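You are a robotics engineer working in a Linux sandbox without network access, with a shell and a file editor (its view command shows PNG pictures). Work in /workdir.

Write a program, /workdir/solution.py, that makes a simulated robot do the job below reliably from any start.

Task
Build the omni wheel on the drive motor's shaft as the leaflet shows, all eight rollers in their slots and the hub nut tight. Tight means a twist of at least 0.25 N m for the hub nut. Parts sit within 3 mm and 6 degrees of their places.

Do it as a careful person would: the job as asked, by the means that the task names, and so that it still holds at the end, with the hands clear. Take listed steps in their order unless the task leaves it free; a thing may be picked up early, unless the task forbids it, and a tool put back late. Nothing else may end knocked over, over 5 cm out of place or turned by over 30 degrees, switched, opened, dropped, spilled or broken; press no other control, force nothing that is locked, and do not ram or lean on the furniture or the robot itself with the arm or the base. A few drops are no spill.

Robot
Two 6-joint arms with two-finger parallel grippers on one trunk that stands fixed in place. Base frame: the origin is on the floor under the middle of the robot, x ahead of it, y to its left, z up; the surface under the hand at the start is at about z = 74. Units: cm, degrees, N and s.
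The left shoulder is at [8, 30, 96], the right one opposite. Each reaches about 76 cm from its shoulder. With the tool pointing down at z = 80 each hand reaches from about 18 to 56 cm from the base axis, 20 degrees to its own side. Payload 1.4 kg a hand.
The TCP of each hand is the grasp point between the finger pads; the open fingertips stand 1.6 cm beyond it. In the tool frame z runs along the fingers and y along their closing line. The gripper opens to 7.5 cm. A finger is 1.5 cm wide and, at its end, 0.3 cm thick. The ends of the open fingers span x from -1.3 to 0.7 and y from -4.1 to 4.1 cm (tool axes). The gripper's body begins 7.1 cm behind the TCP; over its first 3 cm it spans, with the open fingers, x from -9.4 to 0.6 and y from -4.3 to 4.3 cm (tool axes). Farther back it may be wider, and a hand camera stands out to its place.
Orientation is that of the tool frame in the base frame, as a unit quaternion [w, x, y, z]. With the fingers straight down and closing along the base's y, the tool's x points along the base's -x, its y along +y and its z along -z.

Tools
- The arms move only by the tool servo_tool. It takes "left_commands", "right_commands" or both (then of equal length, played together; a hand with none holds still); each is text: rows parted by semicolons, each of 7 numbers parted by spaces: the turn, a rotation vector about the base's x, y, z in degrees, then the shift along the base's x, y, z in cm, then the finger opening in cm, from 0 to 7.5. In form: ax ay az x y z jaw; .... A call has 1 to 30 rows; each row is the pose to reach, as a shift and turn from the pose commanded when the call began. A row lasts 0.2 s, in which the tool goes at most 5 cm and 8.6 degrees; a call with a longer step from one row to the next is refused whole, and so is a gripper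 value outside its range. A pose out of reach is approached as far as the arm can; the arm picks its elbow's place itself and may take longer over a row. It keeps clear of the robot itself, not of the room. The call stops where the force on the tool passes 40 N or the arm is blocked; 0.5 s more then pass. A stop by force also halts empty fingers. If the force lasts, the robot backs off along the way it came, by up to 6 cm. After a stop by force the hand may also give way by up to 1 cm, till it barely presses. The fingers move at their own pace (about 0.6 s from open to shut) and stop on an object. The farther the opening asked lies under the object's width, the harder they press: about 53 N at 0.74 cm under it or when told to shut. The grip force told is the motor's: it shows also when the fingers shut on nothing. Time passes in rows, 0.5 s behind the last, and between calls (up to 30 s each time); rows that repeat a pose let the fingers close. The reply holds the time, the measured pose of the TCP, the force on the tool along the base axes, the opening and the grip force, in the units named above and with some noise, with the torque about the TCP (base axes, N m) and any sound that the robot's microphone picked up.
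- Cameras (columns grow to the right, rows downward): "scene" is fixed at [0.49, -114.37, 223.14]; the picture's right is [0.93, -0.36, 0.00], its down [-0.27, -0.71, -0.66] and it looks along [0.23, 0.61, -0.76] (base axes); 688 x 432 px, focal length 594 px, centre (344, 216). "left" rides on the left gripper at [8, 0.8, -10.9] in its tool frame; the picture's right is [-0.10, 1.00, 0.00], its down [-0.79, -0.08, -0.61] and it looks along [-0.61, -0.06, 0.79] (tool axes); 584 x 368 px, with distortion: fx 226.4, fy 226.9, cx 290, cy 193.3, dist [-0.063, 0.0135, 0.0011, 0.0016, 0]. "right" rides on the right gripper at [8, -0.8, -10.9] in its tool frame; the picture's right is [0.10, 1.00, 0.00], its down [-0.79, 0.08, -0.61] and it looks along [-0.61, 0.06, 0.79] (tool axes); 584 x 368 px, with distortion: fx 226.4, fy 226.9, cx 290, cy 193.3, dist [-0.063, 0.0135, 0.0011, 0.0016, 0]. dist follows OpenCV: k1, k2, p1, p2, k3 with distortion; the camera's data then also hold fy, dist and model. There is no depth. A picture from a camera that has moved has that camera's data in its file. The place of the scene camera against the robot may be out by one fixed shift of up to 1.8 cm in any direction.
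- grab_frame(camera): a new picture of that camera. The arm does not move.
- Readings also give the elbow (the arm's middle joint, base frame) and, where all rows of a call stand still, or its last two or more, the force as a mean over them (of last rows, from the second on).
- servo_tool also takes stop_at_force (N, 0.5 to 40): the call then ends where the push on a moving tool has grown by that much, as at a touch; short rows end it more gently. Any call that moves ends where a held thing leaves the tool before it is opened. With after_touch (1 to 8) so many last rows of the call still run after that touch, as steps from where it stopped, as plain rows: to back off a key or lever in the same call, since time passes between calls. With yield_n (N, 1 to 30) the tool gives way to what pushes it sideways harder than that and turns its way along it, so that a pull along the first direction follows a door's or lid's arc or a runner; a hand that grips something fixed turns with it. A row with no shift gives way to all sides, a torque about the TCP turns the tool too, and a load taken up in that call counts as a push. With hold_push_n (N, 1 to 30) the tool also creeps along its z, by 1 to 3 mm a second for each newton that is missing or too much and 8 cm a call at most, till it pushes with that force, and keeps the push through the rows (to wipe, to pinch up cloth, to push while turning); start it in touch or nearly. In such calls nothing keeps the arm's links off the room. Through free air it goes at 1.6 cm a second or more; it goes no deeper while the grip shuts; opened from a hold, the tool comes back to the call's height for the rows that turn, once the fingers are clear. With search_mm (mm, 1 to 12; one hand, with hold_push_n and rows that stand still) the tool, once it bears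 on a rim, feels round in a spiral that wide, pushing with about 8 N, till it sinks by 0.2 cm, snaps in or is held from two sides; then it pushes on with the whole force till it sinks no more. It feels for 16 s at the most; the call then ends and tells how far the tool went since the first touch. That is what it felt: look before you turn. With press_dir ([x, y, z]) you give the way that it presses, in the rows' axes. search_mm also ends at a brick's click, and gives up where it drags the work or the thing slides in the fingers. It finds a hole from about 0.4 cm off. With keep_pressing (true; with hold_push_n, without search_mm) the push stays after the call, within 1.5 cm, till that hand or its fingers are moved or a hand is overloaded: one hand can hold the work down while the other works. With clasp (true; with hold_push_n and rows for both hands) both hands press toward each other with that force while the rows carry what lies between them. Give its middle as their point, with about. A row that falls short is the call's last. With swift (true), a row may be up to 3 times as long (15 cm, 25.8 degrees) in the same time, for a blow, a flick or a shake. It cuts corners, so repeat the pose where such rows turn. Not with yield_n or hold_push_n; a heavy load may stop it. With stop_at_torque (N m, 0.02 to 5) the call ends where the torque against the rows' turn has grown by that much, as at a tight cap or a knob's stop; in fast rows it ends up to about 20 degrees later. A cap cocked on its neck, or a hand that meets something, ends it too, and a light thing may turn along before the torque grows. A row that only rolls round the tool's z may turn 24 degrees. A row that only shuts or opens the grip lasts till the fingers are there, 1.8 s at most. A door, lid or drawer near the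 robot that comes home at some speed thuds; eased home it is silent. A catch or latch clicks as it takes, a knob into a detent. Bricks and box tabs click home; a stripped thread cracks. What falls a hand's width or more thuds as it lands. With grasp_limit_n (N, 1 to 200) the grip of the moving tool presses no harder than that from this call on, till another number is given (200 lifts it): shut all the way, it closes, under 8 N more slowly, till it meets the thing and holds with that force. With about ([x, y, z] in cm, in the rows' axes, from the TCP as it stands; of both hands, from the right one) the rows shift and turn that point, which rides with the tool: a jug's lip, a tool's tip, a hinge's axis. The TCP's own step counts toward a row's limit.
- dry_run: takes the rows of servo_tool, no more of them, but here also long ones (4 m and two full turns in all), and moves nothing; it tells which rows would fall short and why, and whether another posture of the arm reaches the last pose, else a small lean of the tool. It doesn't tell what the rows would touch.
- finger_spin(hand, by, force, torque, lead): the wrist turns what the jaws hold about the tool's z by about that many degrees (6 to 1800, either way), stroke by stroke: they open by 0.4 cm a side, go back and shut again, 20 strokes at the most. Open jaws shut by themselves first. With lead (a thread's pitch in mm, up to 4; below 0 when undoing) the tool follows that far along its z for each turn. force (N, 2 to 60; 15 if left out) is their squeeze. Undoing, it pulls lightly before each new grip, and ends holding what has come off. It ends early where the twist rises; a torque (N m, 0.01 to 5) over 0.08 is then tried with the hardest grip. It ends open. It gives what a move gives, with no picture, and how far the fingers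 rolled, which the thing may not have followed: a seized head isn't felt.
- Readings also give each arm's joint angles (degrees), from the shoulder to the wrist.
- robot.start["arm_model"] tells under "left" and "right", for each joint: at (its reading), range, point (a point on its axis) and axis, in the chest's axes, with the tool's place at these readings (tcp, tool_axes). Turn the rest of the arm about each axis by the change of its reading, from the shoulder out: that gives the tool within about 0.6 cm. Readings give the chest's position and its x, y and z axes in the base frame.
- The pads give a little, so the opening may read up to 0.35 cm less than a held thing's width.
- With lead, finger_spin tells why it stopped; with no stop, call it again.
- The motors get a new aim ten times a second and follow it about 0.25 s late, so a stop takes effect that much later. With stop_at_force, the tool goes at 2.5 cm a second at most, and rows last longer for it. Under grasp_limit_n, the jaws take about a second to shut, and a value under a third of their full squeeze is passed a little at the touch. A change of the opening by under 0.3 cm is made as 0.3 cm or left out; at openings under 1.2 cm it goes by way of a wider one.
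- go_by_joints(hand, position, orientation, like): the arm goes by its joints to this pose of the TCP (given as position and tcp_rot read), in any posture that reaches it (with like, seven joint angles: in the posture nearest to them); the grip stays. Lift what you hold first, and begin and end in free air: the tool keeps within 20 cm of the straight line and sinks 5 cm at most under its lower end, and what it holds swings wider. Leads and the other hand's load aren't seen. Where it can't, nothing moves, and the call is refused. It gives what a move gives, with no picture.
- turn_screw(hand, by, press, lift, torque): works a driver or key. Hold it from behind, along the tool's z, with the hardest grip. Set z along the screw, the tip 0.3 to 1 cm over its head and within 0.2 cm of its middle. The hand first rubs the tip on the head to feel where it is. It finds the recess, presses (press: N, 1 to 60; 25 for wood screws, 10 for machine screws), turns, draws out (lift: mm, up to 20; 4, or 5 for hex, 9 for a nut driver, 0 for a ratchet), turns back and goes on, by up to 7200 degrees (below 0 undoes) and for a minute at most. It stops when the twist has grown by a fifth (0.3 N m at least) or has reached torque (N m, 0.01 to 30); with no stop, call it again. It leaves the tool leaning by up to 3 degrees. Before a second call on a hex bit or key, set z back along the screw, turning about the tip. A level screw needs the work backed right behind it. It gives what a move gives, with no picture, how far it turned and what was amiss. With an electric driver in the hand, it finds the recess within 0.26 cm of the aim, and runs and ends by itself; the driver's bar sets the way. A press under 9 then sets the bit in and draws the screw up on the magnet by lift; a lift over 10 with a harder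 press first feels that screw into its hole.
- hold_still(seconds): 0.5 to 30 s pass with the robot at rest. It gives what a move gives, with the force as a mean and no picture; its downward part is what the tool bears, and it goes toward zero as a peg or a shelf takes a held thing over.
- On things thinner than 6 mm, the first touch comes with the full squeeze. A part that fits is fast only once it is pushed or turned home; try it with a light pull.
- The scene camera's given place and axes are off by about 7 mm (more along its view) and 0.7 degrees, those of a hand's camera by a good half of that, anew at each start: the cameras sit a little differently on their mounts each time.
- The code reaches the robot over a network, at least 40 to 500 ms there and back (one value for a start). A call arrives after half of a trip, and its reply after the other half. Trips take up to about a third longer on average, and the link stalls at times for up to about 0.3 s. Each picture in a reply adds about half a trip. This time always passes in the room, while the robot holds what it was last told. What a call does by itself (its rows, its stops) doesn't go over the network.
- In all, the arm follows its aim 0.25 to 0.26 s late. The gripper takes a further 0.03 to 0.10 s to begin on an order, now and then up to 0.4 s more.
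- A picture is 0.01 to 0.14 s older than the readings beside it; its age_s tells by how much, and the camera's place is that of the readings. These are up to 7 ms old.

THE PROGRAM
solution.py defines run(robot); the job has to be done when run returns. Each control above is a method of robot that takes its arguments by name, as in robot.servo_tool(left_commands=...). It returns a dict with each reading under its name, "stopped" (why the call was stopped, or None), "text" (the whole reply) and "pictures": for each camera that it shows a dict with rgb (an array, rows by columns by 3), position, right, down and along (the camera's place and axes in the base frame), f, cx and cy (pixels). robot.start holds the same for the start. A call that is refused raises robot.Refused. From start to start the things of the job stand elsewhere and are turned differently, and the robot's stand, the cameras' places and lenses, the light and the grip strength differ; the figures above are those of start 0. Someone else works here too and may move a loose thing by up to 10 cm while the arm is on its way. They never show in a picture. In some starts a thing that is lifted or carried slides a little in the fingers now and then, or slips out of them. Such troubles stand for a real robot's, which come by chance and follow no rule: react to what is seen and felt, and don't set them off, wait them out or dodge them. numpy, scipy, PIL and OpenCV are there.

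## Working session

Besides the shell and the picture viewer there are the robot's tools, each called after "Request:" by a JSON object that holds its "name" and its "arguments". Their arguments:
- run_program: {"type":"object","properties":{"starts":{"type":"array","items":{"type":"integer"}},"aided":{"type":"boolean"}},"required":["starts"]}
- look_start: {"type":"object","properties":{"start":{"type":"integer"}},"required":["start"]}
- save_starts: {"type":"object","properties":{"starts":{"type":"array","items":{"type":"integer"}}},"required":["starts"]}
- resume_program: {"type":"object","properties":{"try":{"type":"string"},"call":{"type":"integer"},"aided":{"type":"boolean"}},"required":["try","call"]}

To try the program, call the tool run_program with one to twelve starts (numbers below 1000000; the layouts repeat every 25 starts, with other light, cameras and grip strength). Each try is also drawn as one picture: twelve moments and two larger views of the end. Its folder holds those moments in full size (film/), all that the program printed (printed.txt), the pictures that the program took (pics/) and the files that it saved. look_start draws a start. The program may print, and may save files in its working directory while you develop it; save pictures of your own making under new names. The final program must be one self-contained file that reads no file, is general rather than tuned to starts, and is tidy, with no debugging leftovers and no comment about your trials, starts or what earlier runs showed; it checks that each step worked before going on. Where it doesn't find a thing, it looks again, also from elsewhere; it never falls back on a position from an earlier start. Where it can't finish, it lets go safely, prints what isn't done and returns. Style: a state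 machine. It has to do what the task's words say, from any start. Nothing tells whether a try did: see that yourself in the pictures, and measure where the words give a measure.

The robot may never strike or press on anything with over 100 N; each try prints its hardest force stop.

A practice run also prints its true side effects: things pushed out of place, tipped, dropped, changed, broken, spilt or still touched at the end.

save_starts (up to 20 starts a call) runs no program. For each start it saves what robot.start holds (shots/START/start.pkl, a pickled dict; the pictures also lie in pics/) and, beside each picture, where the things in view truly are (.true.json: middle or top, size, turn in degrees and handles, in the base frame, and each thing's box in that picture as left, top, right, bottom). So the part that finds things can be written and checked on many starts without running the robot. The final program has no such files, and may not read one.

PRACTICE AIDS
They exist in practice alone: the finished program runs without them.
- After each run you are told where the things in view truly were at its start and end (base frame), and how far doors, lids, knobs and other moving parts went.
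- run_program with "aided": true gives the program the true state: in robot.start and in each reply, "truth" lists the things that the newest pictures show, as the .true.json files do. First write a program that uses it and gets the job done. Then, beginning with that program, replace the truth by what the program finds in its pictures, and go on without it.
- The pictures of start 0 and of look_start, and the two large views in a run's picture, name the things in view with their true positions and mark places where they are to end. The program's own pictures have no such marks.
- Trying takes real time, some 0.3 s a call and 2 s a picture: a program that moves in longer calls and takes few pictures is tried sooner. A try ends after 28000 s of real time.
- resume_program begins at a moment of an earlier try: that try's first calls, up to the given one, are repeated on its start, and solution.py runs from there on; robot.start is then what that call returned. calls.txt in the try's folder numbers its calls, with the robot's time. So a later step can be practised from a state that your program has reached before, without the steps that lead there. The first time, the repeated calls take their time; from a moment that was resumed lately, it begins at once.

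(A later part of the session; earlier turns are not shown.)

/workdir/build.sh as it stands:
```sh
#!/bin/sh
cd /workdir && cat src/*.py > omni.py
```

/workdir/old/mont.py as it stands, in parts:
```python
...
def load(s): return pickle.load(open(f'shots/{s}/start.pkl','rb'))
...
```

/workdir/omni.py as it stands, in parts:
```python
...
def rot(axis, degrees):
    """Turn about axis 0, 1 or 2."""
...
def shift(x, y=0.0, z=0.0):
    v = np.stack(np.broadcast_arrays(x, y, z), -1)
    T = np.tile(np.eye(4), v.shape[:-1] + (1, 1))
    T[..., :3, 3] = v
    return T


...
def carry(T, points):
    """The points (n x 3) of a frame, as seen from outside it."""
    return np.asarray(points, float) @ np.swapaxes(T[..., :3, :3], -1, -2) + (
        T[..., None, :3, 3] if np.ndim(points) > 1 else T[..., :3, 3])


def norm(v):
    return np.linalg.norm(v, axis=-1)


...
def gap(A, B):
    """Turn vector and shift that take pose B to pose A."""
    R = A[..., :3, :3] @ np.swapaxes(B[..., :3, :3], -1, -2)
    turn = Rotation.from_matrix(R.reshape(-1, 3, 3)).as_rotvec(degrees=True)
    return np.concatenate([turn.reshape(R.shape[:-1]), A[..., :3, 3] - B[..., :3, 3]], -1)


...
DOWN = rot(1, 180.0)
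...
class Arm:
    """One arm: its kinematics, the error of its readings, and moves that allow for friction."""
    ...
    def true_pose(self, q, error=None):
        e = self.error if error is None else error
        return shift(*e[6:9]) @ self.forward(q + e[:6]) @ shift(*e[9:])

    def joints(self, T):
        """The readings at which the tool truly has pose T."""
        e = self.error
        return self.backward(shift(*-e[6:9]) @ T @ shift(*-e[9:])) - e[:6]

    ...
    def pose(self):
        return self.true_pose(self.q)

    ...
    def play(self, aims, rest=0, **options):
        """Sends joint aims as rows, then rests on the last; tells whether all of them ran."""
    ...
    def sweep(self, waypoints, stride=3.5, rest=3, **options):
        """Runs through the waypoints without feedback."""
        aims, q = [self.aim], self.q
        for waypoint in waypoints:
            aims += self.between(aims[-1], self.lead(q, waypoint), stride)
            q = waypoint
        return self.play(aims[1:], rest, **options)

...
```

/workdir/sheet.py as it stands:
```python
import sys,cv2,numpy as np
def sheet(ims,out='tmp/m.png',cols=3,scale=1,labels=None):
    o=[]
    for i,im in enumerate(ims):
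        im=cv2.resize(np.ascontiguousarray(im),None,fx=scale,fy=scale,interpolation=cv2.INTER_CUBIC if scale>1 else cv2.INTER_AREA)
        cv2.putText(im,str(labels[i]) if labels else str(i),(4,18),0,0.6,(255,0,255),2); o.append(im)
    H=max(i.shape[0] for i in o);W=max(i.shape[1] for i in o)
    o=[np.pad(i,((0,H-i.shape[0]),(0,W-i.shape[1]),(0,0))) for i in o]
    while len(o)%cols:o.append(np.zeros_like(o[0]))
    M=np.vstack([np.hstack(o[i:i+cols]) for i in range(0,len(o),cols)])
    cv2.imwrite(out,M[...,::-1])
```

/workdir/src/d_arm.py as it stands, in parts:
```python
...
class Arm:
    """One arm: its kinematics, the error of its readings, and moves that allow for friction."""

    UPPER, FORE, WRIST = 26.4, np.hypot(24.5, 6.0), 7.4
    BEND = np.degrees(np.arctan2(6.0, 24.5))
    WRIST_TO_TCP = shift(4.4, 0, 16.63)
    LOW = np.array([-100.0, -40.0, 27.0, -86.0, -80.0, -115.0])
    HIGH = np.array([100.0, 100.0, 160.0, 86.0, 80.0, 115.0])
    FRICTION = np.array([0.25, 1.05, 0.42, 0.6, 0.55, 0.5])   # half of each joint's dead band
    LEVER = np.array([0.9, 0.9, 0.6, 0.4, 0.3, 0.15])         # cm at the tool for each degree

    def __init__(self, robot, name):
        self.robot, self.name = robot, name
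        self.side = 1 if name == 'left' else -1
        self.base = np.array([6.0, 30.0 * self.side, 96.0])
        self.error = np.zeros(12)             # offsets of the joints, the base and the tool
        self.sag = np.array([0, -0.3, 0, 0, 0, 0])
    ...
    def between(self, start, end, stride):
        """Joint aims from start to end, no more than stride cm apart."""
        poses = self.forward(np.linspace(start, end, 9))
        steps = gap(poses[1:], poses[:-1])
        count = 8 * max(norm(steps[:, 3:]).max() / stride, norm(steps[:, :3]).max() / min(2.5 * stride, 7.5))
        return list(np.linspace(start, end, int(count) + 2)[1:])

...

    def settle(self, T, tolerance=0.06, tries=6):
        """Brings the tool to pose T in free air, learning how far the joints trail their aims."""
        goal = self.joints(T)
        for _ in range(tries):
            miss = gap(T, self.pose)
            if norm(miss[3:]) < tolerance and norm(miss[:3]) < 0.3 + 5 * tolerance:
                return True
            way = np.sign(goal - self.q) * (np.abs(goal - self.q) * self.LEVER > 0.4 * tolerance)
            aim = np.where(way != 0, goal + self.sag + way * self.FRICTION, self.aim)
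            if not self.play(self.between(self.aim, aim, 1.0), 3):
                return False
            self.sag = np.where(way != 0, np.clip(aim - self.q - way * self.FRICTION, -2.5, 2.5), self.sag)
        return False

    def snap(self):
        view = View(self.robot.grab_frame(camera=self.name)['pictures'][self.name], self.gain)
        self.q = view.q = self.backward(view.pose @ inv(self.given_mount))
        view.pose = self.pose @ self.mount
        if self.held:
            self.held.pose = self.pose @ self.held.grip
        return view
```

View /workdir/tmp/m.png

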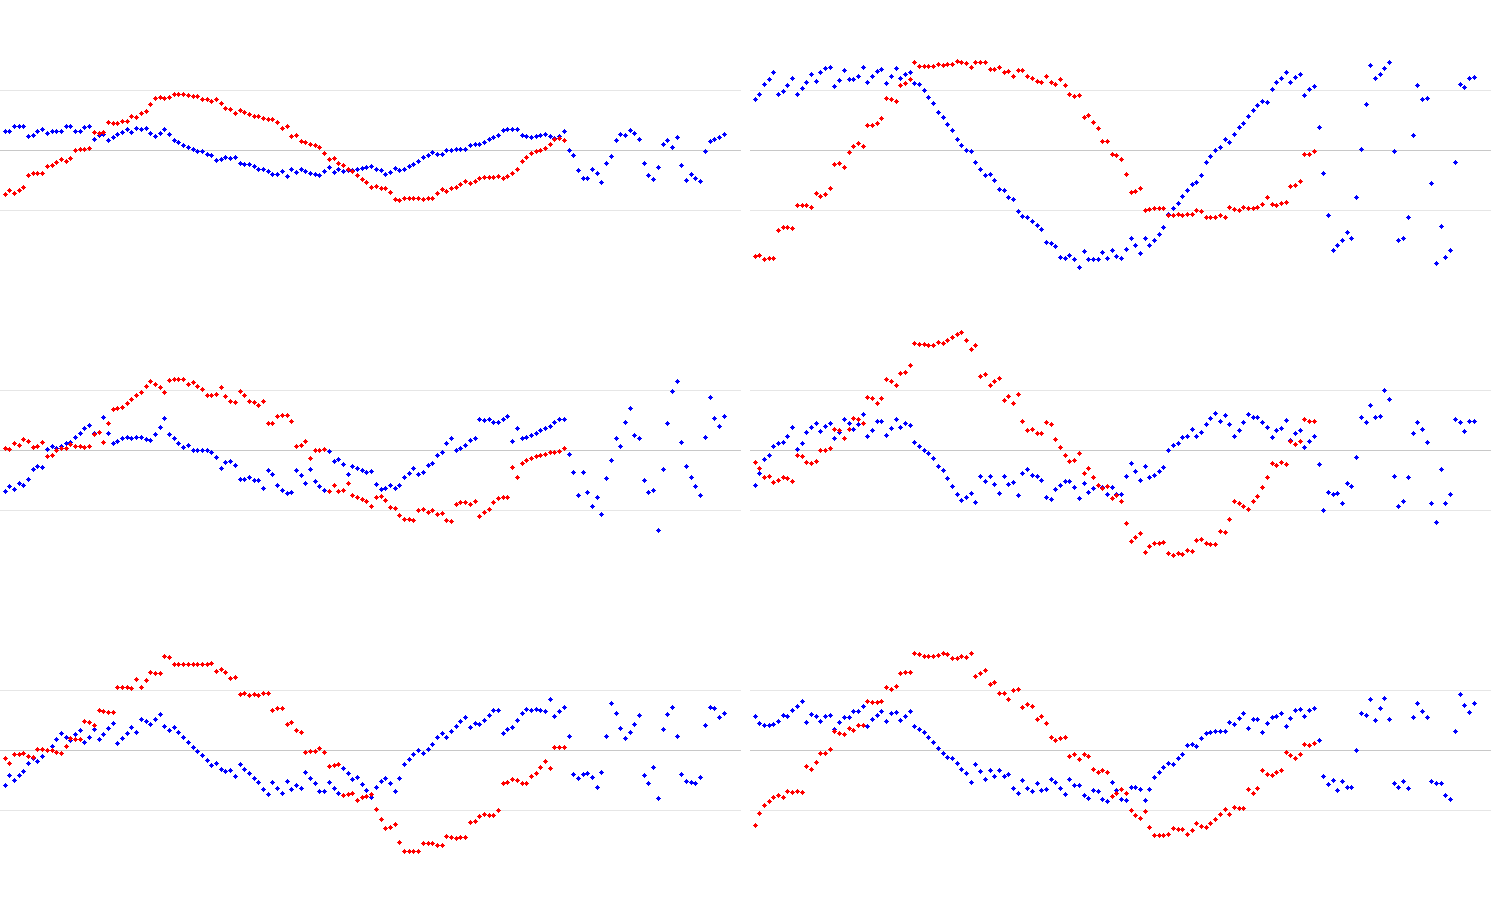

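```bash
cd /workdir && cat > solution.py <<'E'
import sys,pickle
sys.path.insert(0,'/workdir')
from omni import *
np.set_printoptions(precision=2,suppress=True,linewidth=200)
def run(robot):
    a=Arm(robot,'left'); out={}
    def at(a,az,r,z,pitch,roll=0): return a.joints(shift(6,30*a.side,0)@rot(2,az*a.side)@shift(r,0,z)@rot(1,-pitch)@rot(2,roll*a.side)@DOWN)
    rng=np.random.default_rng(0); F=np.array([.33,1.4,-.55,-.65,.65,.65])
    V={'slow1.6':[s*m for m in np.linspace(1.6,.9,5) for s in(1,1,-1,-1)],
       'slow1.3':[s*m for m in np.linspace(1.3,.5,5) for s in(1,1,-1,-1)],
       'fast2':[s*m for m in np.linspace(2,.8,8) for s in(1,-1)],
       'fast1.5':[s*m for m in np.linspace(1.5,.6,8) for s in(1,-1)],
       'ramp':[(-1)**k*m for k,m in enumerate(np.linspace(2,.6,16))]}
    T=a.pose.copy(); T[2,3]=max(T[2,3],98); a.sweep([a.joints(T)])
    for post in[(0,52,86,25,0),(10,36,86,10,60)]:
        c=at(a,*post); a.sweep([c])
        for k,v in V.items():
            E=[]
            for i in range(8):
                g=c+rng.normal(size=6)*.4
                a.play([g]+[g+F*m for m in v],0 ) if 0 else a.play([g]+[g+F*m for m in v]+[g,g]); E.append(gap(a.pose,a.true_pose(g)))
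            E=np.array(E)*[1,1,1,10,10,10]; print(k,E.mean(0),E.std(0),a.force)
        for k,v in(('fast2',[2,-2]*3),('fast1.5',[1.5,-1.5]*3),('slow1.3',[1.3,1.3,-1.3,-1.3]*2)):
            P=[]
            for s in(1,-1):
                a.play([c+F*m*s for m in v]); P.append(a.pose)
            print('amp',k,gap(*P))
E
```

```text
(no output)
```

Request:
{"name": "run_program", "arguments": {"starts": [7]}}

```text
start 7: the program ran to its end; ended at 410 s after 95 calls; force stops 0; side effects: none; picture: runs/012_start7/film.png
truly, at the start (base frame, cm): slotted wheel half middle [58.6, 21.1, 75.4], turned -46.0 degrees; wheel cover middle [34.1, -1.3, 74.9], turned -96.0 degrees; roller middle [49.3, 37.7, 76.1], turned -60.0 degrees; roller middle [53.3, 39.9, 76.1], turned -60.0 degrees; roller middle [57.3, 42.2, 76.1], turned -60.0 degrees; roller middle [61.3, 44.5, 76.1], turned -60.0 degrees; roller middle [44.6, -26.3, 76.1], turned -109.0 degrees; roller middle [48.9, -27.8, 76.1], turned -109.0 degrees; roller middle [53.3, -29.3, 76.1], turned -109.0 degrees; roller middle [57.6, -30.8, 76.1], turned -109.0 degrees; hub nut middle [47.2, -40.2, 74.9], turned -85.0 degrees; roller cradle middle [55.3, 41.1, 75.1], turned -60.0 degrees; roller cradle middle [51.2, -28.6, 75.1], turned -109.0 degrees
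truly, at the end (base frame, cm): slotted wheel half middle [58.6, 21.1, 75.4], turned -46.0 degrees; wheel cover middle [34.1, -1.3, 74.9], turned -96.0 degrees; roller middle [49.3, 37.7, 76.1], turned -60.0 degrees; roller middle [53.3, 39.9, 76.1], turned -60.0 degrees; roller middle [57.3, 42.2, 76.1], turned -60.0 degrees; roller middle [61.3, 44.5, 76.1], turned -60.0 degrees; roller middle [44.6, -26.3, 76.1], turned -109.0 degrees; roller middle [48.9, -27.8, 76.1], turned -109.0 degrees; roller middle [53.3, -29.3, 76.1], turned -109.0 degrees; roller middle [57.6, -30.8, 76.1], turned -109.0 degrees; hub nut middle [47.2, -40.2, 74.9], turned -85.0 degrees; roller cradle middle [55.3, 41.1, 75.1], turned -60.0 degrees; roller cradle middle [51.2, -28.6, 75.1], turned -109.0 degrees
slow1.6 [ 0.03  0.43  0.02 -1.89  0.39 -2.89] [0.06 0.14 0.08 0.82 0.53 1.11] [0.9 0.3 0.6]
slow1.3 [ 0.03  0.52 -0.03 -2.1  -0.32 -3.65] [0.04 0.18 0.14 0.49 0.76 1.17] [-1.3 -0.5 -0.6]
fast2 [ 0.04  0.62  0.05 -2.13 -0.22 -4.37] [0.07 0.33 0.19 0.98 1.67 2.41] [ 1.6  1.2 -0.6]
fast1.5 [ 0.03  0.75  0.03 -2.4   0.06 -5.86] [0.11 0.52 0.28 1.82 1.57 3.19] [ 0.4  0.8 -1. ]
ramp [-0.01  0.66  0.07 -1.73 -0.04 -5.55] [0.09 0.34 0.15 0.91 1.02 2.69] [ 0.2 -0.1 -0.4]
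amp fast2 [-0.65 -1.06 -1.9  -0.23 -1.19  1.56]
amp fast1.5 [-0.28 -0.34 -0.88 -0.1  -0.24  0.51]
amp slow1.3 [-0.26  0.25 -0.99 -0.23 -0.38  0.17]
slow1.6 [-0.05  0.25 -0.15 -1.16 -0.37 -1.52] [0.1  0.19 0.04 0.99 0.7  0.86] [-0.1 -0.4  0. ]
slow1.3 [-0.04  0.14 -0.02 -1.37 -0.27 -0.83] [0.09 0.2  0.2  0.66 0.94 0.87] [ 0.2 -0.2  0.9]
fast2 [-0.06  0.45 -0.1  -1.87 -1.15 -2.91] [0.09 0.19 0.19 0.82 1.07 1.29] [-0.9  0.4 -0.2]
fast1.5 [-0.06  0.35 -0.01 -0.86 -0.31 -2.55] [0.14 0.19 0.18 1.09 0.89 1.16] [ 0.7  1.2 -0.4]
ramp [ 0.03  0.29 -0.03 -0.57 -0.09 -2.67] [0.08 0.26 0.18 1.4  1.02 0.97] [0.3 0.5 0.2]
amp fast2 [-0.11 -2.41 -1.83  0.26 -0.72  2.  ]
amp fast1.5 [-0.19 -1.01 -0.86  0.03 -0.36  0.88]
amp slow1.3 [-0.29 -1.5  -0.65  0.28 -0.38  1.05]
```

```bash
cd /workdir && python - <<'E'
s=open('src/d_arm.py').read()
i=s.index("    def settle(");j=s.index("    def snap(")
s=s[:i]+'''    def glide(self, T, stride=0.8, **options):
        """Goes straight to a nearby pose in free air, learning how far the joints hang off their aims."""
        start, goal = self.q, self.joints(T)
        way = np.sign(goal - start) * (np.abs(goal - start) > 0.25)
        aim = np.where(way != 0, goal + self.sag + way * self.FRICTION, self.aim)
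        done = self.play(self.between(self.aim, aim, stride), 3, **options)
        if done:
            self.sag = self.sag + 0.5 * np.clip(goal - self.q, -1, 1) * (way != 0)
        return done

    def trim(self, goal, point, tolerance=0.04, slack=0.15):
        """Creeps with the finest joints till a point of the tool is at the goal, its height within slack."""
        fine = [0, 2, 3]
        for _ in range(10):
            here = carry(self.pose, point)
            miss = goal - here
            miss[2] -= np.clip(miss[2], -slack, slack)
            if norm(miss) < tolerance:
                return True
            J = (carry(self.true_pose(self.q + np.eye(6)[fine]), point) - here).T
            if miss[2] == 0:
                J[2] = [0, 1, 0]
            want = np.zeros(6)
            want[fine] = np.linalg.solve(J.T @ J + 0.002 * np.eye(3), J.T @ miss)
            way, size = np.sign(want), np.minimum(np.abs(want), 1.0)
            play = np.maximum(self.FRICTION - way * (self.aim - self.q - self.sag), 0)
            if not self.play([self.aim + way * np.minimum(3 * size, 0.8 * play + 0.7 * size)], 2):
                break
        return False

'''+s[j:]
s=s.replace("[0.25, 1.05, 0.42, 0.6, 0.55, 0.5]","[0.3, 1.25, 0.52, 0.6, 0.6, 0.6]")
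open('src/d_arm.py','w').write(s)
E
./build.sh
cat > solution.py <<'E'
import sys,pickle
sys.path.insert(0,'/workdir')
from omni import *
np.set_printoptions(precision=2,suppress=True,linewidth=200)
def run(robot):
    arms=[Arm(robot,h) for h in('left','right')]; log=[]
    def at(a,az,r,z,pitch,roll=0): return a.joints(shift(6,30*a.side,0)@rot(2,az*a.side)@shift(r,0,z)@rot(1,-pitch)@rot(2,roll*a.side)@DOWN)
    for a in arms:
        T=a.pose.copy(); T[2,3]=max(T[2,3],98); a.sweep([a.joints(T),at(a,45,25,100,0)])
    for a in arms:
        for p in[(15,26,100,0),(-35,26,100,0),(-25,38,98,5),(8,38,98,5)]:
            q=at(a,*p); a.sweep([q]); r=robot.grab_frame(camera=a.name)['pictures'][a.name]; log.append((a.name,r,a.width))
        a.sweep([at(a,45,25,100,0)])
    pickle.dump((robot.start,log),open('log.pkl','wb'))
    a=arms[0]; rng=np.random.default_rng(0)
    op=a.play
    for k in range(3):
        q=at(a,rng.uniform(-20,20),rng.uniform(40,54),93,30,rng.uniform(-40,40)); a.play=op; a.sweep([q]); T=a.true_pose(q);out=[]
        for d in([0,0,-2],[0,.2,-3]):
            G=shift(*d)@T; errs=[]
            def pl(*x,**kw):
                r=op(*x,**kw); errs.append(round(float(norm(gap(G,a.pose)[3:5]))*10,1)); return r
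            a.play=pl; a.glide(G); ok=a.trim(G[:3,3],np.zeros(3)); out+=[errs,gap(G,a.pose)[[0,1,5]].round(1).tolist()]
        print(*out)
E
```

```text
(no output)
```

Request:
{"name": "run_program", "arguments": {"starts": [1,2,5,9,16,17]}}

```text
start 1: the program ran to its end; ended at 103 s after 69 calls; force stops 0; side effects: none; picture: runs/013_start1/film.png
truly, at the start (base frame, cm): slotted wheel half middle [39.2, 33.7, 75.4], turned -34.0 degrees; wheel cover middle [48.4, -1.4, 74.9], turned 17.0 degrees; roller middle [37.0, 51.1, 76.1], turned -86.0 degrees; roller middle [41.6, 51.4, 76.1], turned -86.0 degrees; roller middle [46.1, 51.7, 76.1], turned -86.0 degrees; roller middle [50.7, 52.0, 76.1], turned -86.0 degrees; roller middle [46.0, -22.1, 76.1], turned -78.0 degrees; roller middle [50.5, -21.2, 76.1], turned -78.0 degrees; roller middle [55.1, -20.2, 76.1], turned -78.0 degrees; roller middle [59.6, -19.3, 76.1], turned -78.0 degrees; hub nut middle [51.2, -34.4, 74.9], turned 37.0 degrees; roller cradle middle [52.9, -20.7, 75.1], turned -78.0 degrees; link middle [34.0, -71.0, 75.9], turned -90.0 degrees; parts board middle [39.7, -71.0, 74.8], turned -90.0 degrees; tape measure middle [83.0, -32.0, 77.3], turned -65.0 degrees
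truly, at the end (base frame, cm): slotted wheel half middle [39.2, 33.7, 75.4], turned -34.0 degrees; wheel cover middle [48.4, -1.4, 74.9], turned 17.0 degrees; roller middle [37.0, 51.1, 76.1], turned -86.0 degrees; roller middle [41.6, 51.4, 76.1], turned -86.0 degrees; roller middle [46.1, 51.7, 76.1], turned -86.0 degrees; roller middle [50.7, 52.0, 76.1], turned -86.0 degrees; roller middle [46.0, -22.1, 76.1], turned -78.0 degrees; roller middle [50.5, -21.2, 76.1], turned -78.0 degrees; roller middle [55.1, -20.2, 76.1], turned -78.0 degrees; roller middle [59.6, -19.3, 76.1], turned -78.0 degrees; hub nut middle [51.2, -34.4, 74.9], turned 37.0 degrees; roller cradle middle [43.9, 51.6, 75.1], turned -86.0 degrees; wheel leaflet middle [76.9, 16.8, 87.3], turned -93.0 degrees; link middle [34.0, -71.0, 75.9], turned -90.0 degrees; parts board middle [39.7, -71.0, 74.8], turned -90.0 degrees; notebook middle [80.5, 61.0, 74.6], turned -8.0 degrees
[2.2, 2.5, 2.1, 0.5, 0.5, 0.7, 0.7, 0.6, 0.6, 0.7, 1.6] [-0.3, -0.7, 0.1] [0.3, 0.4, 0.4] [0.3, 0.1, -0.1]
[1.7, 0.6, 0.5, 0.5, 0.5, 0.1] [0.3, -0.0, -0.1] [1.8, 1.0, 0.9, 0.2] [0.2, 0.0, 0.1]
[2.8, 1.6, 1.3, 0.4, 0.5, 0.2, 0.3, 0.4, 0.2, 0.5, 0.7] [0.2, -0.2, 0.3] [1.7, 0.7, 0.6, 0.6, 0.6, 0.6, 0.5, 0.5, 0.5, 0.6, 0.4] [0.1, 0.3, 0.1]

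start 2: the program ran to its end; ended at 95 s after 48 calls; force stops 0; side effects: none; picture: runs/013_start2/film.png
truly, at the start (base frame, cm): slotted wheel half middle [46.2, 30.2, 75.4], turned 165.0 degrees; wheel cover middle [25.6, 6.0, 74.9], turned 90.0 degrees; roller middle [31.3, 50.6, 76.1], turned -101.0 degrees; roller middle [35.8, 49.6, 76.1], turned -101.0 degrees; roller middle [40.3, 48.7, 76.1], turned -101.0 degrees; roller middle [44.8, 47.8, 76.1], turned -101.0 degrees; roller middle [50.3, -15.2, 76.1], turned -84.0 degrees; roller middle [54.8, -14.7, 76.1], turned -84.0 degrees; roller middle [59.4, -14.3, 76.1], turned -84.0 degrees; roller middle [64.0, -13.8, 76.1], turned -84.0 degrees; hub nut middle [37.6, 6.4, 74.9], turned -97.0 degrees; roller cradle middle [57.2, -14.5, 75.1], turned -84.0 degrees; roller cradle middle [38.1, 49.2, 75.1], turned -101.0 degrees; parts board middle [39.7, -71.0, 74.8], turned -90.0 degrees; tape measure middle [83.0, -32.0, 77.3], turned -65.0 degrees
truly, at the end (base frame, cm): slotted wheel half middle [46.2, 30.2, 75.4], turned 165.0 degrees; wheel cover middle [25.6, 6.0, 74.9], turned 90.0 degrees; roller middle [31.3, 50.6, 76.1], turned -101.0 degrees; roller middle [35.8, 49.6, 76.1], turned -101.0 degrees; roller middle [40.3, 48.7, 76.1], turned -101.0 degrees; roller middle [44.8, 47.8, 76.1], turned -101.0 degrees; roller middle [50.3, -15.2, 76.1], turned -84.0 degrees; roller middle [54.8, -14.7, 76.1], turned -84.0 degrees; roller middle [59.4, -14.3, 76.1], turned -84.0 degrees; roller middle [64.0, -13.8, 76.1], turned -84.0 degrees; hub nut middle [37.6, 6.4, 74.9], turned -97.0 degrees; wheel leaflet middle [74.0, 13.9, 87.3], turned -82.0 degrees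; roller cradle middle [38.1, 49.2, 75.1], turned -101.0 degrees; link middle [34.0, -71.0, 75.9], turned -90.0 degrees; parts board middle [39.7, -71.0, 74.8], turned -90.0 degrees; notebook middle [80.5, 61.0, 74.6], turned -8.0 degrees
[0.3, 0.5, 0.3] [-0.2, 0.3, -0.1] [0.3] [-0.2, -0.1, -0.1]
[0.4, 0.4, 0.6, 0.4, 0.3] [-0.0, 0.1, 0.1] [1.1, 1.3, 0.5, 0.4, 0.5, 0.4, 0.3, 0.4, 0.4, 0.3, 2.5] [-0.2, -0.5, 0.3]
[0.9, 1.5, 0.1] [-0.1, 0.4, -0.0] [0.6, 0.4] [-0.1, 0.5, -0.1]

start 5: the program ran to its end; ended at 116 s after 68 calls; force stops 0; side effects: none; picture: runs/013_start5/film.png
truly, at the start (base frame, cm): slotted wheel half middle [52.2, 32.2, 75.4], turned 62.0 degrees; wheel cover middle [47.7, -2.1, 74.9], turned 111.0 degrees; roller middle [43.4, 47.1, 76.1], turned -67.0 degrees; roller middle [47.7, 48.9, 76.1], turned -67.0 degrees; roller middle [51.9, 50.7, 76.1], turned -67.0 degrees; roller middle [56.1, 52.5, 76.1], turned -67.0 degrees; roller middle [32.6, -24.8, 76.1], turned -89.0 degrees; roller middle [37.2, -24.7, 76.1], turned -89.0 degrees; roller middle [41.8, -24.6, 76.1], turned -89.0 degrees; roller middle [46.4, -24.5, 76.1], turned -89.0 degrees; hub nut middle [61.7, 4.7, 74.9], turned -139.0 degrees; roller cradle middle [39.6, -24.6, 75.1], turned -89.0 degrees; roller cradle middle [49.8, 49.8, 75.1], turned -67.0 degrees; link middle [39.0, -71.0, 75.9], turned -90.0 degrees; parts board middle [44.7, -71.0, 74.8], turned -90.0 degrees
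truly, at the end (base frame, cm): slotted wheel half middle [52.2, 32.2, 75.4], turned 62.0 degrees; wheel cover middle [47.7, -2.1, 74.9], turned 111.0 degrees; roller middle [43.4, 47.1, 76.1], turned -67.0 degrees; roller middle [47.7, 48.9, 76.1], turned -67.0 degrees; roller middle [51.9, 50.7, 76.1], turned -67.0 degrees; roller middle [56.1, 52.5, 76.1], turned -67.0 degrees; roller middle [32.6, -24.8, 76.1], turned -89.0 degrees; roller middle [37.2, -24.7, 76.1], turned -89.0 degrees; roller middle [41.8, -24.6, 76.1], turned -89.0 degrees; roller middle [46.4, -24.5, 76.1], turned -89.0 degrees; hub nut middle [61.7, 4.7, 74.9], turned -139.0 degrees; roller cradle middle [49.8, 49.8, 75.1], turned -67.0 degrees; wheel leaflet middle [79.1, 11.6, 87.3], turned -91.0 degrees; link middle [39.0, -71.0, 75.9], turned -90.0 degrees; roller cradle middle [39.6, -24.6, 75.1], turned -89.0 degrees; parts board middle [44.7, -71.0, 74.8], turned -90.0 degrees
[2.0, 0.8, 0.8, 0.9, 0.5, 0.4] [-0.0, 0.2, 0.1] [1.1, 1.2, 0.5, 0.3, 0.9, 0.8, 0.7, 0.6, 0.6, 0.9, 0.8] [-0.1, -0.1, -0.0]
[2.1, 0.8, 0.7, 0.7, 0.6, 0.5, 0.4, 0.4, 0.6, 0.3] [0.1, -0.0, 0.1] [3.1, 1.5, 0.5, 0.5, 0.4, 0.1, 0.2, 0.3, 0.3, 0.5, 0.2] [0.2, 0.2, 0.0]
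[3.3, 1.4, 0.6, 0.5, 0.4, 0.3] [-0.3, 0.6, -0.1] [0.2] [0.1, 0.4, -0.1]

start 9: the program ran to its end; ended at 101 s after 70 calls; force stops 0; side effects: none; picture: runs/013_start9/film.png
truly, at the start (base frame, cm): slotted wheel half middle [51.5, 13.4, 75.4], turned -30.0 degrees; wheel cover middle [41.7, -20.0, 74.9], turned -149.0 degrees; roller middle [35.0, 28.6, 76.1], turned -84.0 degrees; roller middle [39.6, 29.0, 76.1], turned -84.0 degrees; roller middle [44.2, 29.5, 76.1], turned -84.0 degrees; roller middle [48.8, 29.9, 76.1], turned -84.0 degrees; roller middle [47.3, -42.8, 76.1], turned -94.0 degrees; roller middle [51.9, -43.0, 76.1], turned -94.0 degrees; roller middle [56.5, -43.3, 76.1], turned -94.0 degrees; roller middle [61.1, -43.6, 76.1], turned -94.0 degrees; hub nut middle [64.8, -33.9, 74.9], turned -20.0 degrees; roller cradle middle [42.0, 29.3, 75.1], turned -84.0 degrees
truly, at the end (base frame, cm): slotted wheel half middle [51.5, 13.4, 75.4], turned -30.0 degrees; wheel cover middle [41.7, -20.0, 74.9], turned -149.0 degrees; roller middle [35.0, 28.6, 76.1], turned -84.0 degrees; roller middle [39.6, 29.0, 76.1], turned -84.0 degrees; roller middle [44.2, 29.5, 76.1], turned -84.0 degrees; roller middle [48.8, 29.9, 76.1], turned -84.0 degrees; roller middle [47.3, -42.8, 76.1], turned -94.0 degrees; roller middle [51.9, -43.0, 76.1], turned -94.0 degrees; roller middle [56.5, -43.3, 76.1], turned -94.0 degrees; roller middle [61.1, -43.6, 76.1], turned -94.0 degrees; hub nut middle [64.8, -33.9, 74.9], turned -20.0 degrees; roller cradle middle [42.0, 29.3, 75.1], turned -84.0 degrees; notebook middle [85.5, 41.0, 74.6], turned -8.0 degrees; roller cradle middle [54.3, -43.2, 75.1], turned -94.0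 degrees
[2.0, 0.4, 1.1, 1.4, 1.4, 0.3, 0.1, 0.8, 0.3, 0.3, 1.0] [-0.2, -0.5, 0.2] [1.1, 0.3] [0.3, -0.1, 0.1]
[1.5, 0.8, 1.1, 0.9, 0.8, 0.6, 0.5, 0.4, 0.7, 0.8, 0.9] [-0.0, 0.3, 0.1] [1.1, 1.0, 0.8, 1.1, 0.7, 1.0, 0.6, 0.8, 0.5, 0.6, 0.5] [0.3, -0.2, 0.0]
[2.8, 1.3, 1.1, 0.3, 0.2, 0.3, 0.1] [-0.3, -0.2, 0.2] [1.0, 0.9, 0.7, 0.5, 0.4] [0.2, 0.2, -0.1]

start 16: the program ran to its end; ended at 79 s after 50 calls; force stops 0; side effects: none; picture: runs/013_start16/film.png
truly, at the start (base frame, cm): slotted wheel half middle [55.7, -5.2, 75.4], turned -121.0 degrees; wheel cover middle [32.0, 3.7, 74.9], turned -141.0 degrees; roller middle [51.0, 37.4, 76.1], turned -96.0 degrees; roller middle [55.6, 36.9, 76.1], turned -96.0 degrees; roller middle [60.2, 36.4, 76.1], turned -96.0 degrees; roller middle [64.8, 35.9, 76.1], turned -96.0 degrees; roller middle [32.7, -27.7, 76.1], turned -61.0 degrees; roller middle [36.7, -25.4, 76.1], turned -61.0 degrees; roller middle [40.7, -23.2, 76.1], turned -61.0 degrees; roller middle [44.7, -20.9, 76.1], turned -61.0 degrees; hub nut middle [64.5, 19.3, 74.9], turned -103.0 degrees; roller cradle middle [38.8, -24.3, 75.1], turned -61.0 degrees; parts board middle [44.7, -71.0, 74.8], turned -90.0 degrees
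truly, at the end (base frame, cm): slotted wheel half middle [55.7, -5.2, 75.4], turned -121.0 degrees; wheel cover middle [32.0, 3.7, 74.9], turned -141.0 degrees; roller middle [51.0, 37.4, 76.1], turned -96.0 degrees; roller middle [55.6, 36.9, 76.1], turned -96.0 degrees; roller middle [60.2, 36.4, 76.1], turned -96.0 degrees; roller middle [64.8, 35.9, 76.1], turned -96.0 degrees; roller middle [32.7, -27.7, 76.1], turned -61.0 degrees; roller middle [36.7, -25.4, 76.1], turned -61.0 degrees; roller middle [40.7, -23.2, 76.1], turned -61.0 degrees; roller middle [44.7, -20.9, 76.1], turned -61.0 degrees; hub nut middle [64.5, 19.3, 74.9], turned -103.0 degrees; roller cradle middle [58.0, 36.6, 75.1], turned -96.0 degrees; wheel leaflet middle [81.2, 19.5, 87.3], turned -83.0 degrees; link middle [39.0, -71.0, 75.9], turned -90.0 degrees; roller cradle middle [38.8, -24.3, 75.1], turned -61.0 degrees; parts board middle [44.7, -71.0, 74.8], turned -90.0 degrees
[1.1, 0.8, 0.2] [-0.2, 0.0, -0.1] [0.6, 0.3] [-0.1, 0.1, -0.1]
[2.2, 0.2] [0.4, -0.1, -0.1] [1.7, 1.5, 0.3] [0.1, -0.0, -0.0]
[0.7, 0.6, 0.5, 0.7, 1.1, 0.9, 0.8, 0.7, 0.7, 0.7, 0.6] [-0.2, 0.3, -0.1] [0.6, 0.7, 1.0, 1.2, 1.5, 0.3] [0.2, -0.1, 0.1]

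start 17: the program ran to its end; ended at 97 s after 65 calls; force stops 0; side effects: none; picture: runs/013_start17/film.png
truly, at the start (base frame, cm): slotted wheel half middle [37.5, 19.6, 75.4], turned 115.0 degrees; wheel cover middle [57.7, -8.2, 74.9], turned 97.0 degrees; roller middle [38.2, 36.1, 76.1], turned -59.0 degrees; roller middle [42.1, 38.4, 76.1], turned -59.0 degrees; roller middle [46.1, 40.8, 76.1], turned -59.0 degrees; roller middle [50.0, 43.1, 76.1], turned -59.0 degrees; roller middle [44.6, -27.0, 76.1], turned -70.0 degrees; roller middle [49.0, -25.4, 76.1], turned -70.0 degrees; roller middle [53.3, -23.9, 76.1], turned -70.0 degrees; roller middle [57.6, -22.3, 76.1], turned -70.0 degrees; hub nut middle [66.6, -43.1, 74.9], turned -38.0 degrees; roller cradle middle [44.1, 39.6, 75.1], turned -59.0 degrees; roller cradle middle [51.2, -24.6, 75.1], turned -70.0 degrees
truly, at the end (base frame, cm): slotted wheel half middle [37.5, 19.6, 75.4], turned 115.0 degrees; wheel cover middle [57.7, -8.2, 74.9], turned 97.0 degrees; roller middle [38.2, 36.1, 76.1], turned -59.0 degrees; roller middle [42.1, 38.4, 76.1], turned -59.0 degrees; roller middle [46.1, 40.8, 76.1], turned -59.0 degrees; roller middle [50.0, 43.1, 76.1], turned -59.0 degrees; roller middle [44.6, -27.0, 76.1], turned -70.0 degrees; roller middle [49.0, -25.4, 76.1], turned -70.0 degrees; roller middle [53.3, -23.9, 76.1], turned -70.0 degrees; roller middle [57.6, -22.3, 76.1], turned -70.0 degrees; hub nut middle [66.6, -43.1, 74.9], turned -38.0 degrees; roller cradle middle [44.1, 39.6, 75.1], turned -59.0 degrees; wheel leaflet middle [81.5, 13.4, 87.3], turned -95.0 degrees; notebook middle [85.5, 51.0, 74.6], turned -8.0 degrees; roller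 cradle middle [51.2, -24.6, 75.1], turned -70.0 degrees; link middle [39.0, -81.0, 75.9], turned -90.0 degrees
[0.8, 0.7, 0.1] [-0.4, -0.2, 0.0] [1.3, 0.6, 0.9, 1.0, 1.1, 0.6, 0.4, 0.6, 0.5, 0.3, 0.7] [0.2, -0.2, 0.3]
[1.2, 1.0, 0.3] [0.4, 0.5, 0.0] [1.6, 1.4, 0.3] [0.1, -0.1, 0.1]
[2.2, 2.1, 1.1, 1.0, 0.9, 0.9, 1.2, 1.0, 1.1, 0.6, 0.6] [0.0, -0.1, 0.1] [2.4, 0.8, 1.8, 1.7, 1.7, 0.6, 0.6, 0.9, 1.6, 1.0, 0.8] [0.0, -0.2, 0.0]
```

```bash
cd /workdir && python -c "
import pickle
from sheet import sheet
ims=[]
for s,ks in((2,(0,1,2,3,5,6)),(9,(1,2,7)),(17,(2,6,7))):
    st,L=pickle.load(open(f'runs/013_start{s}/log.pkl','rb')); ims+=[L[k][1]['rgb'][:290] for k in ks]
sheet(ims,cols=3,scale=0.85)
"
```

```text
(no output)
```

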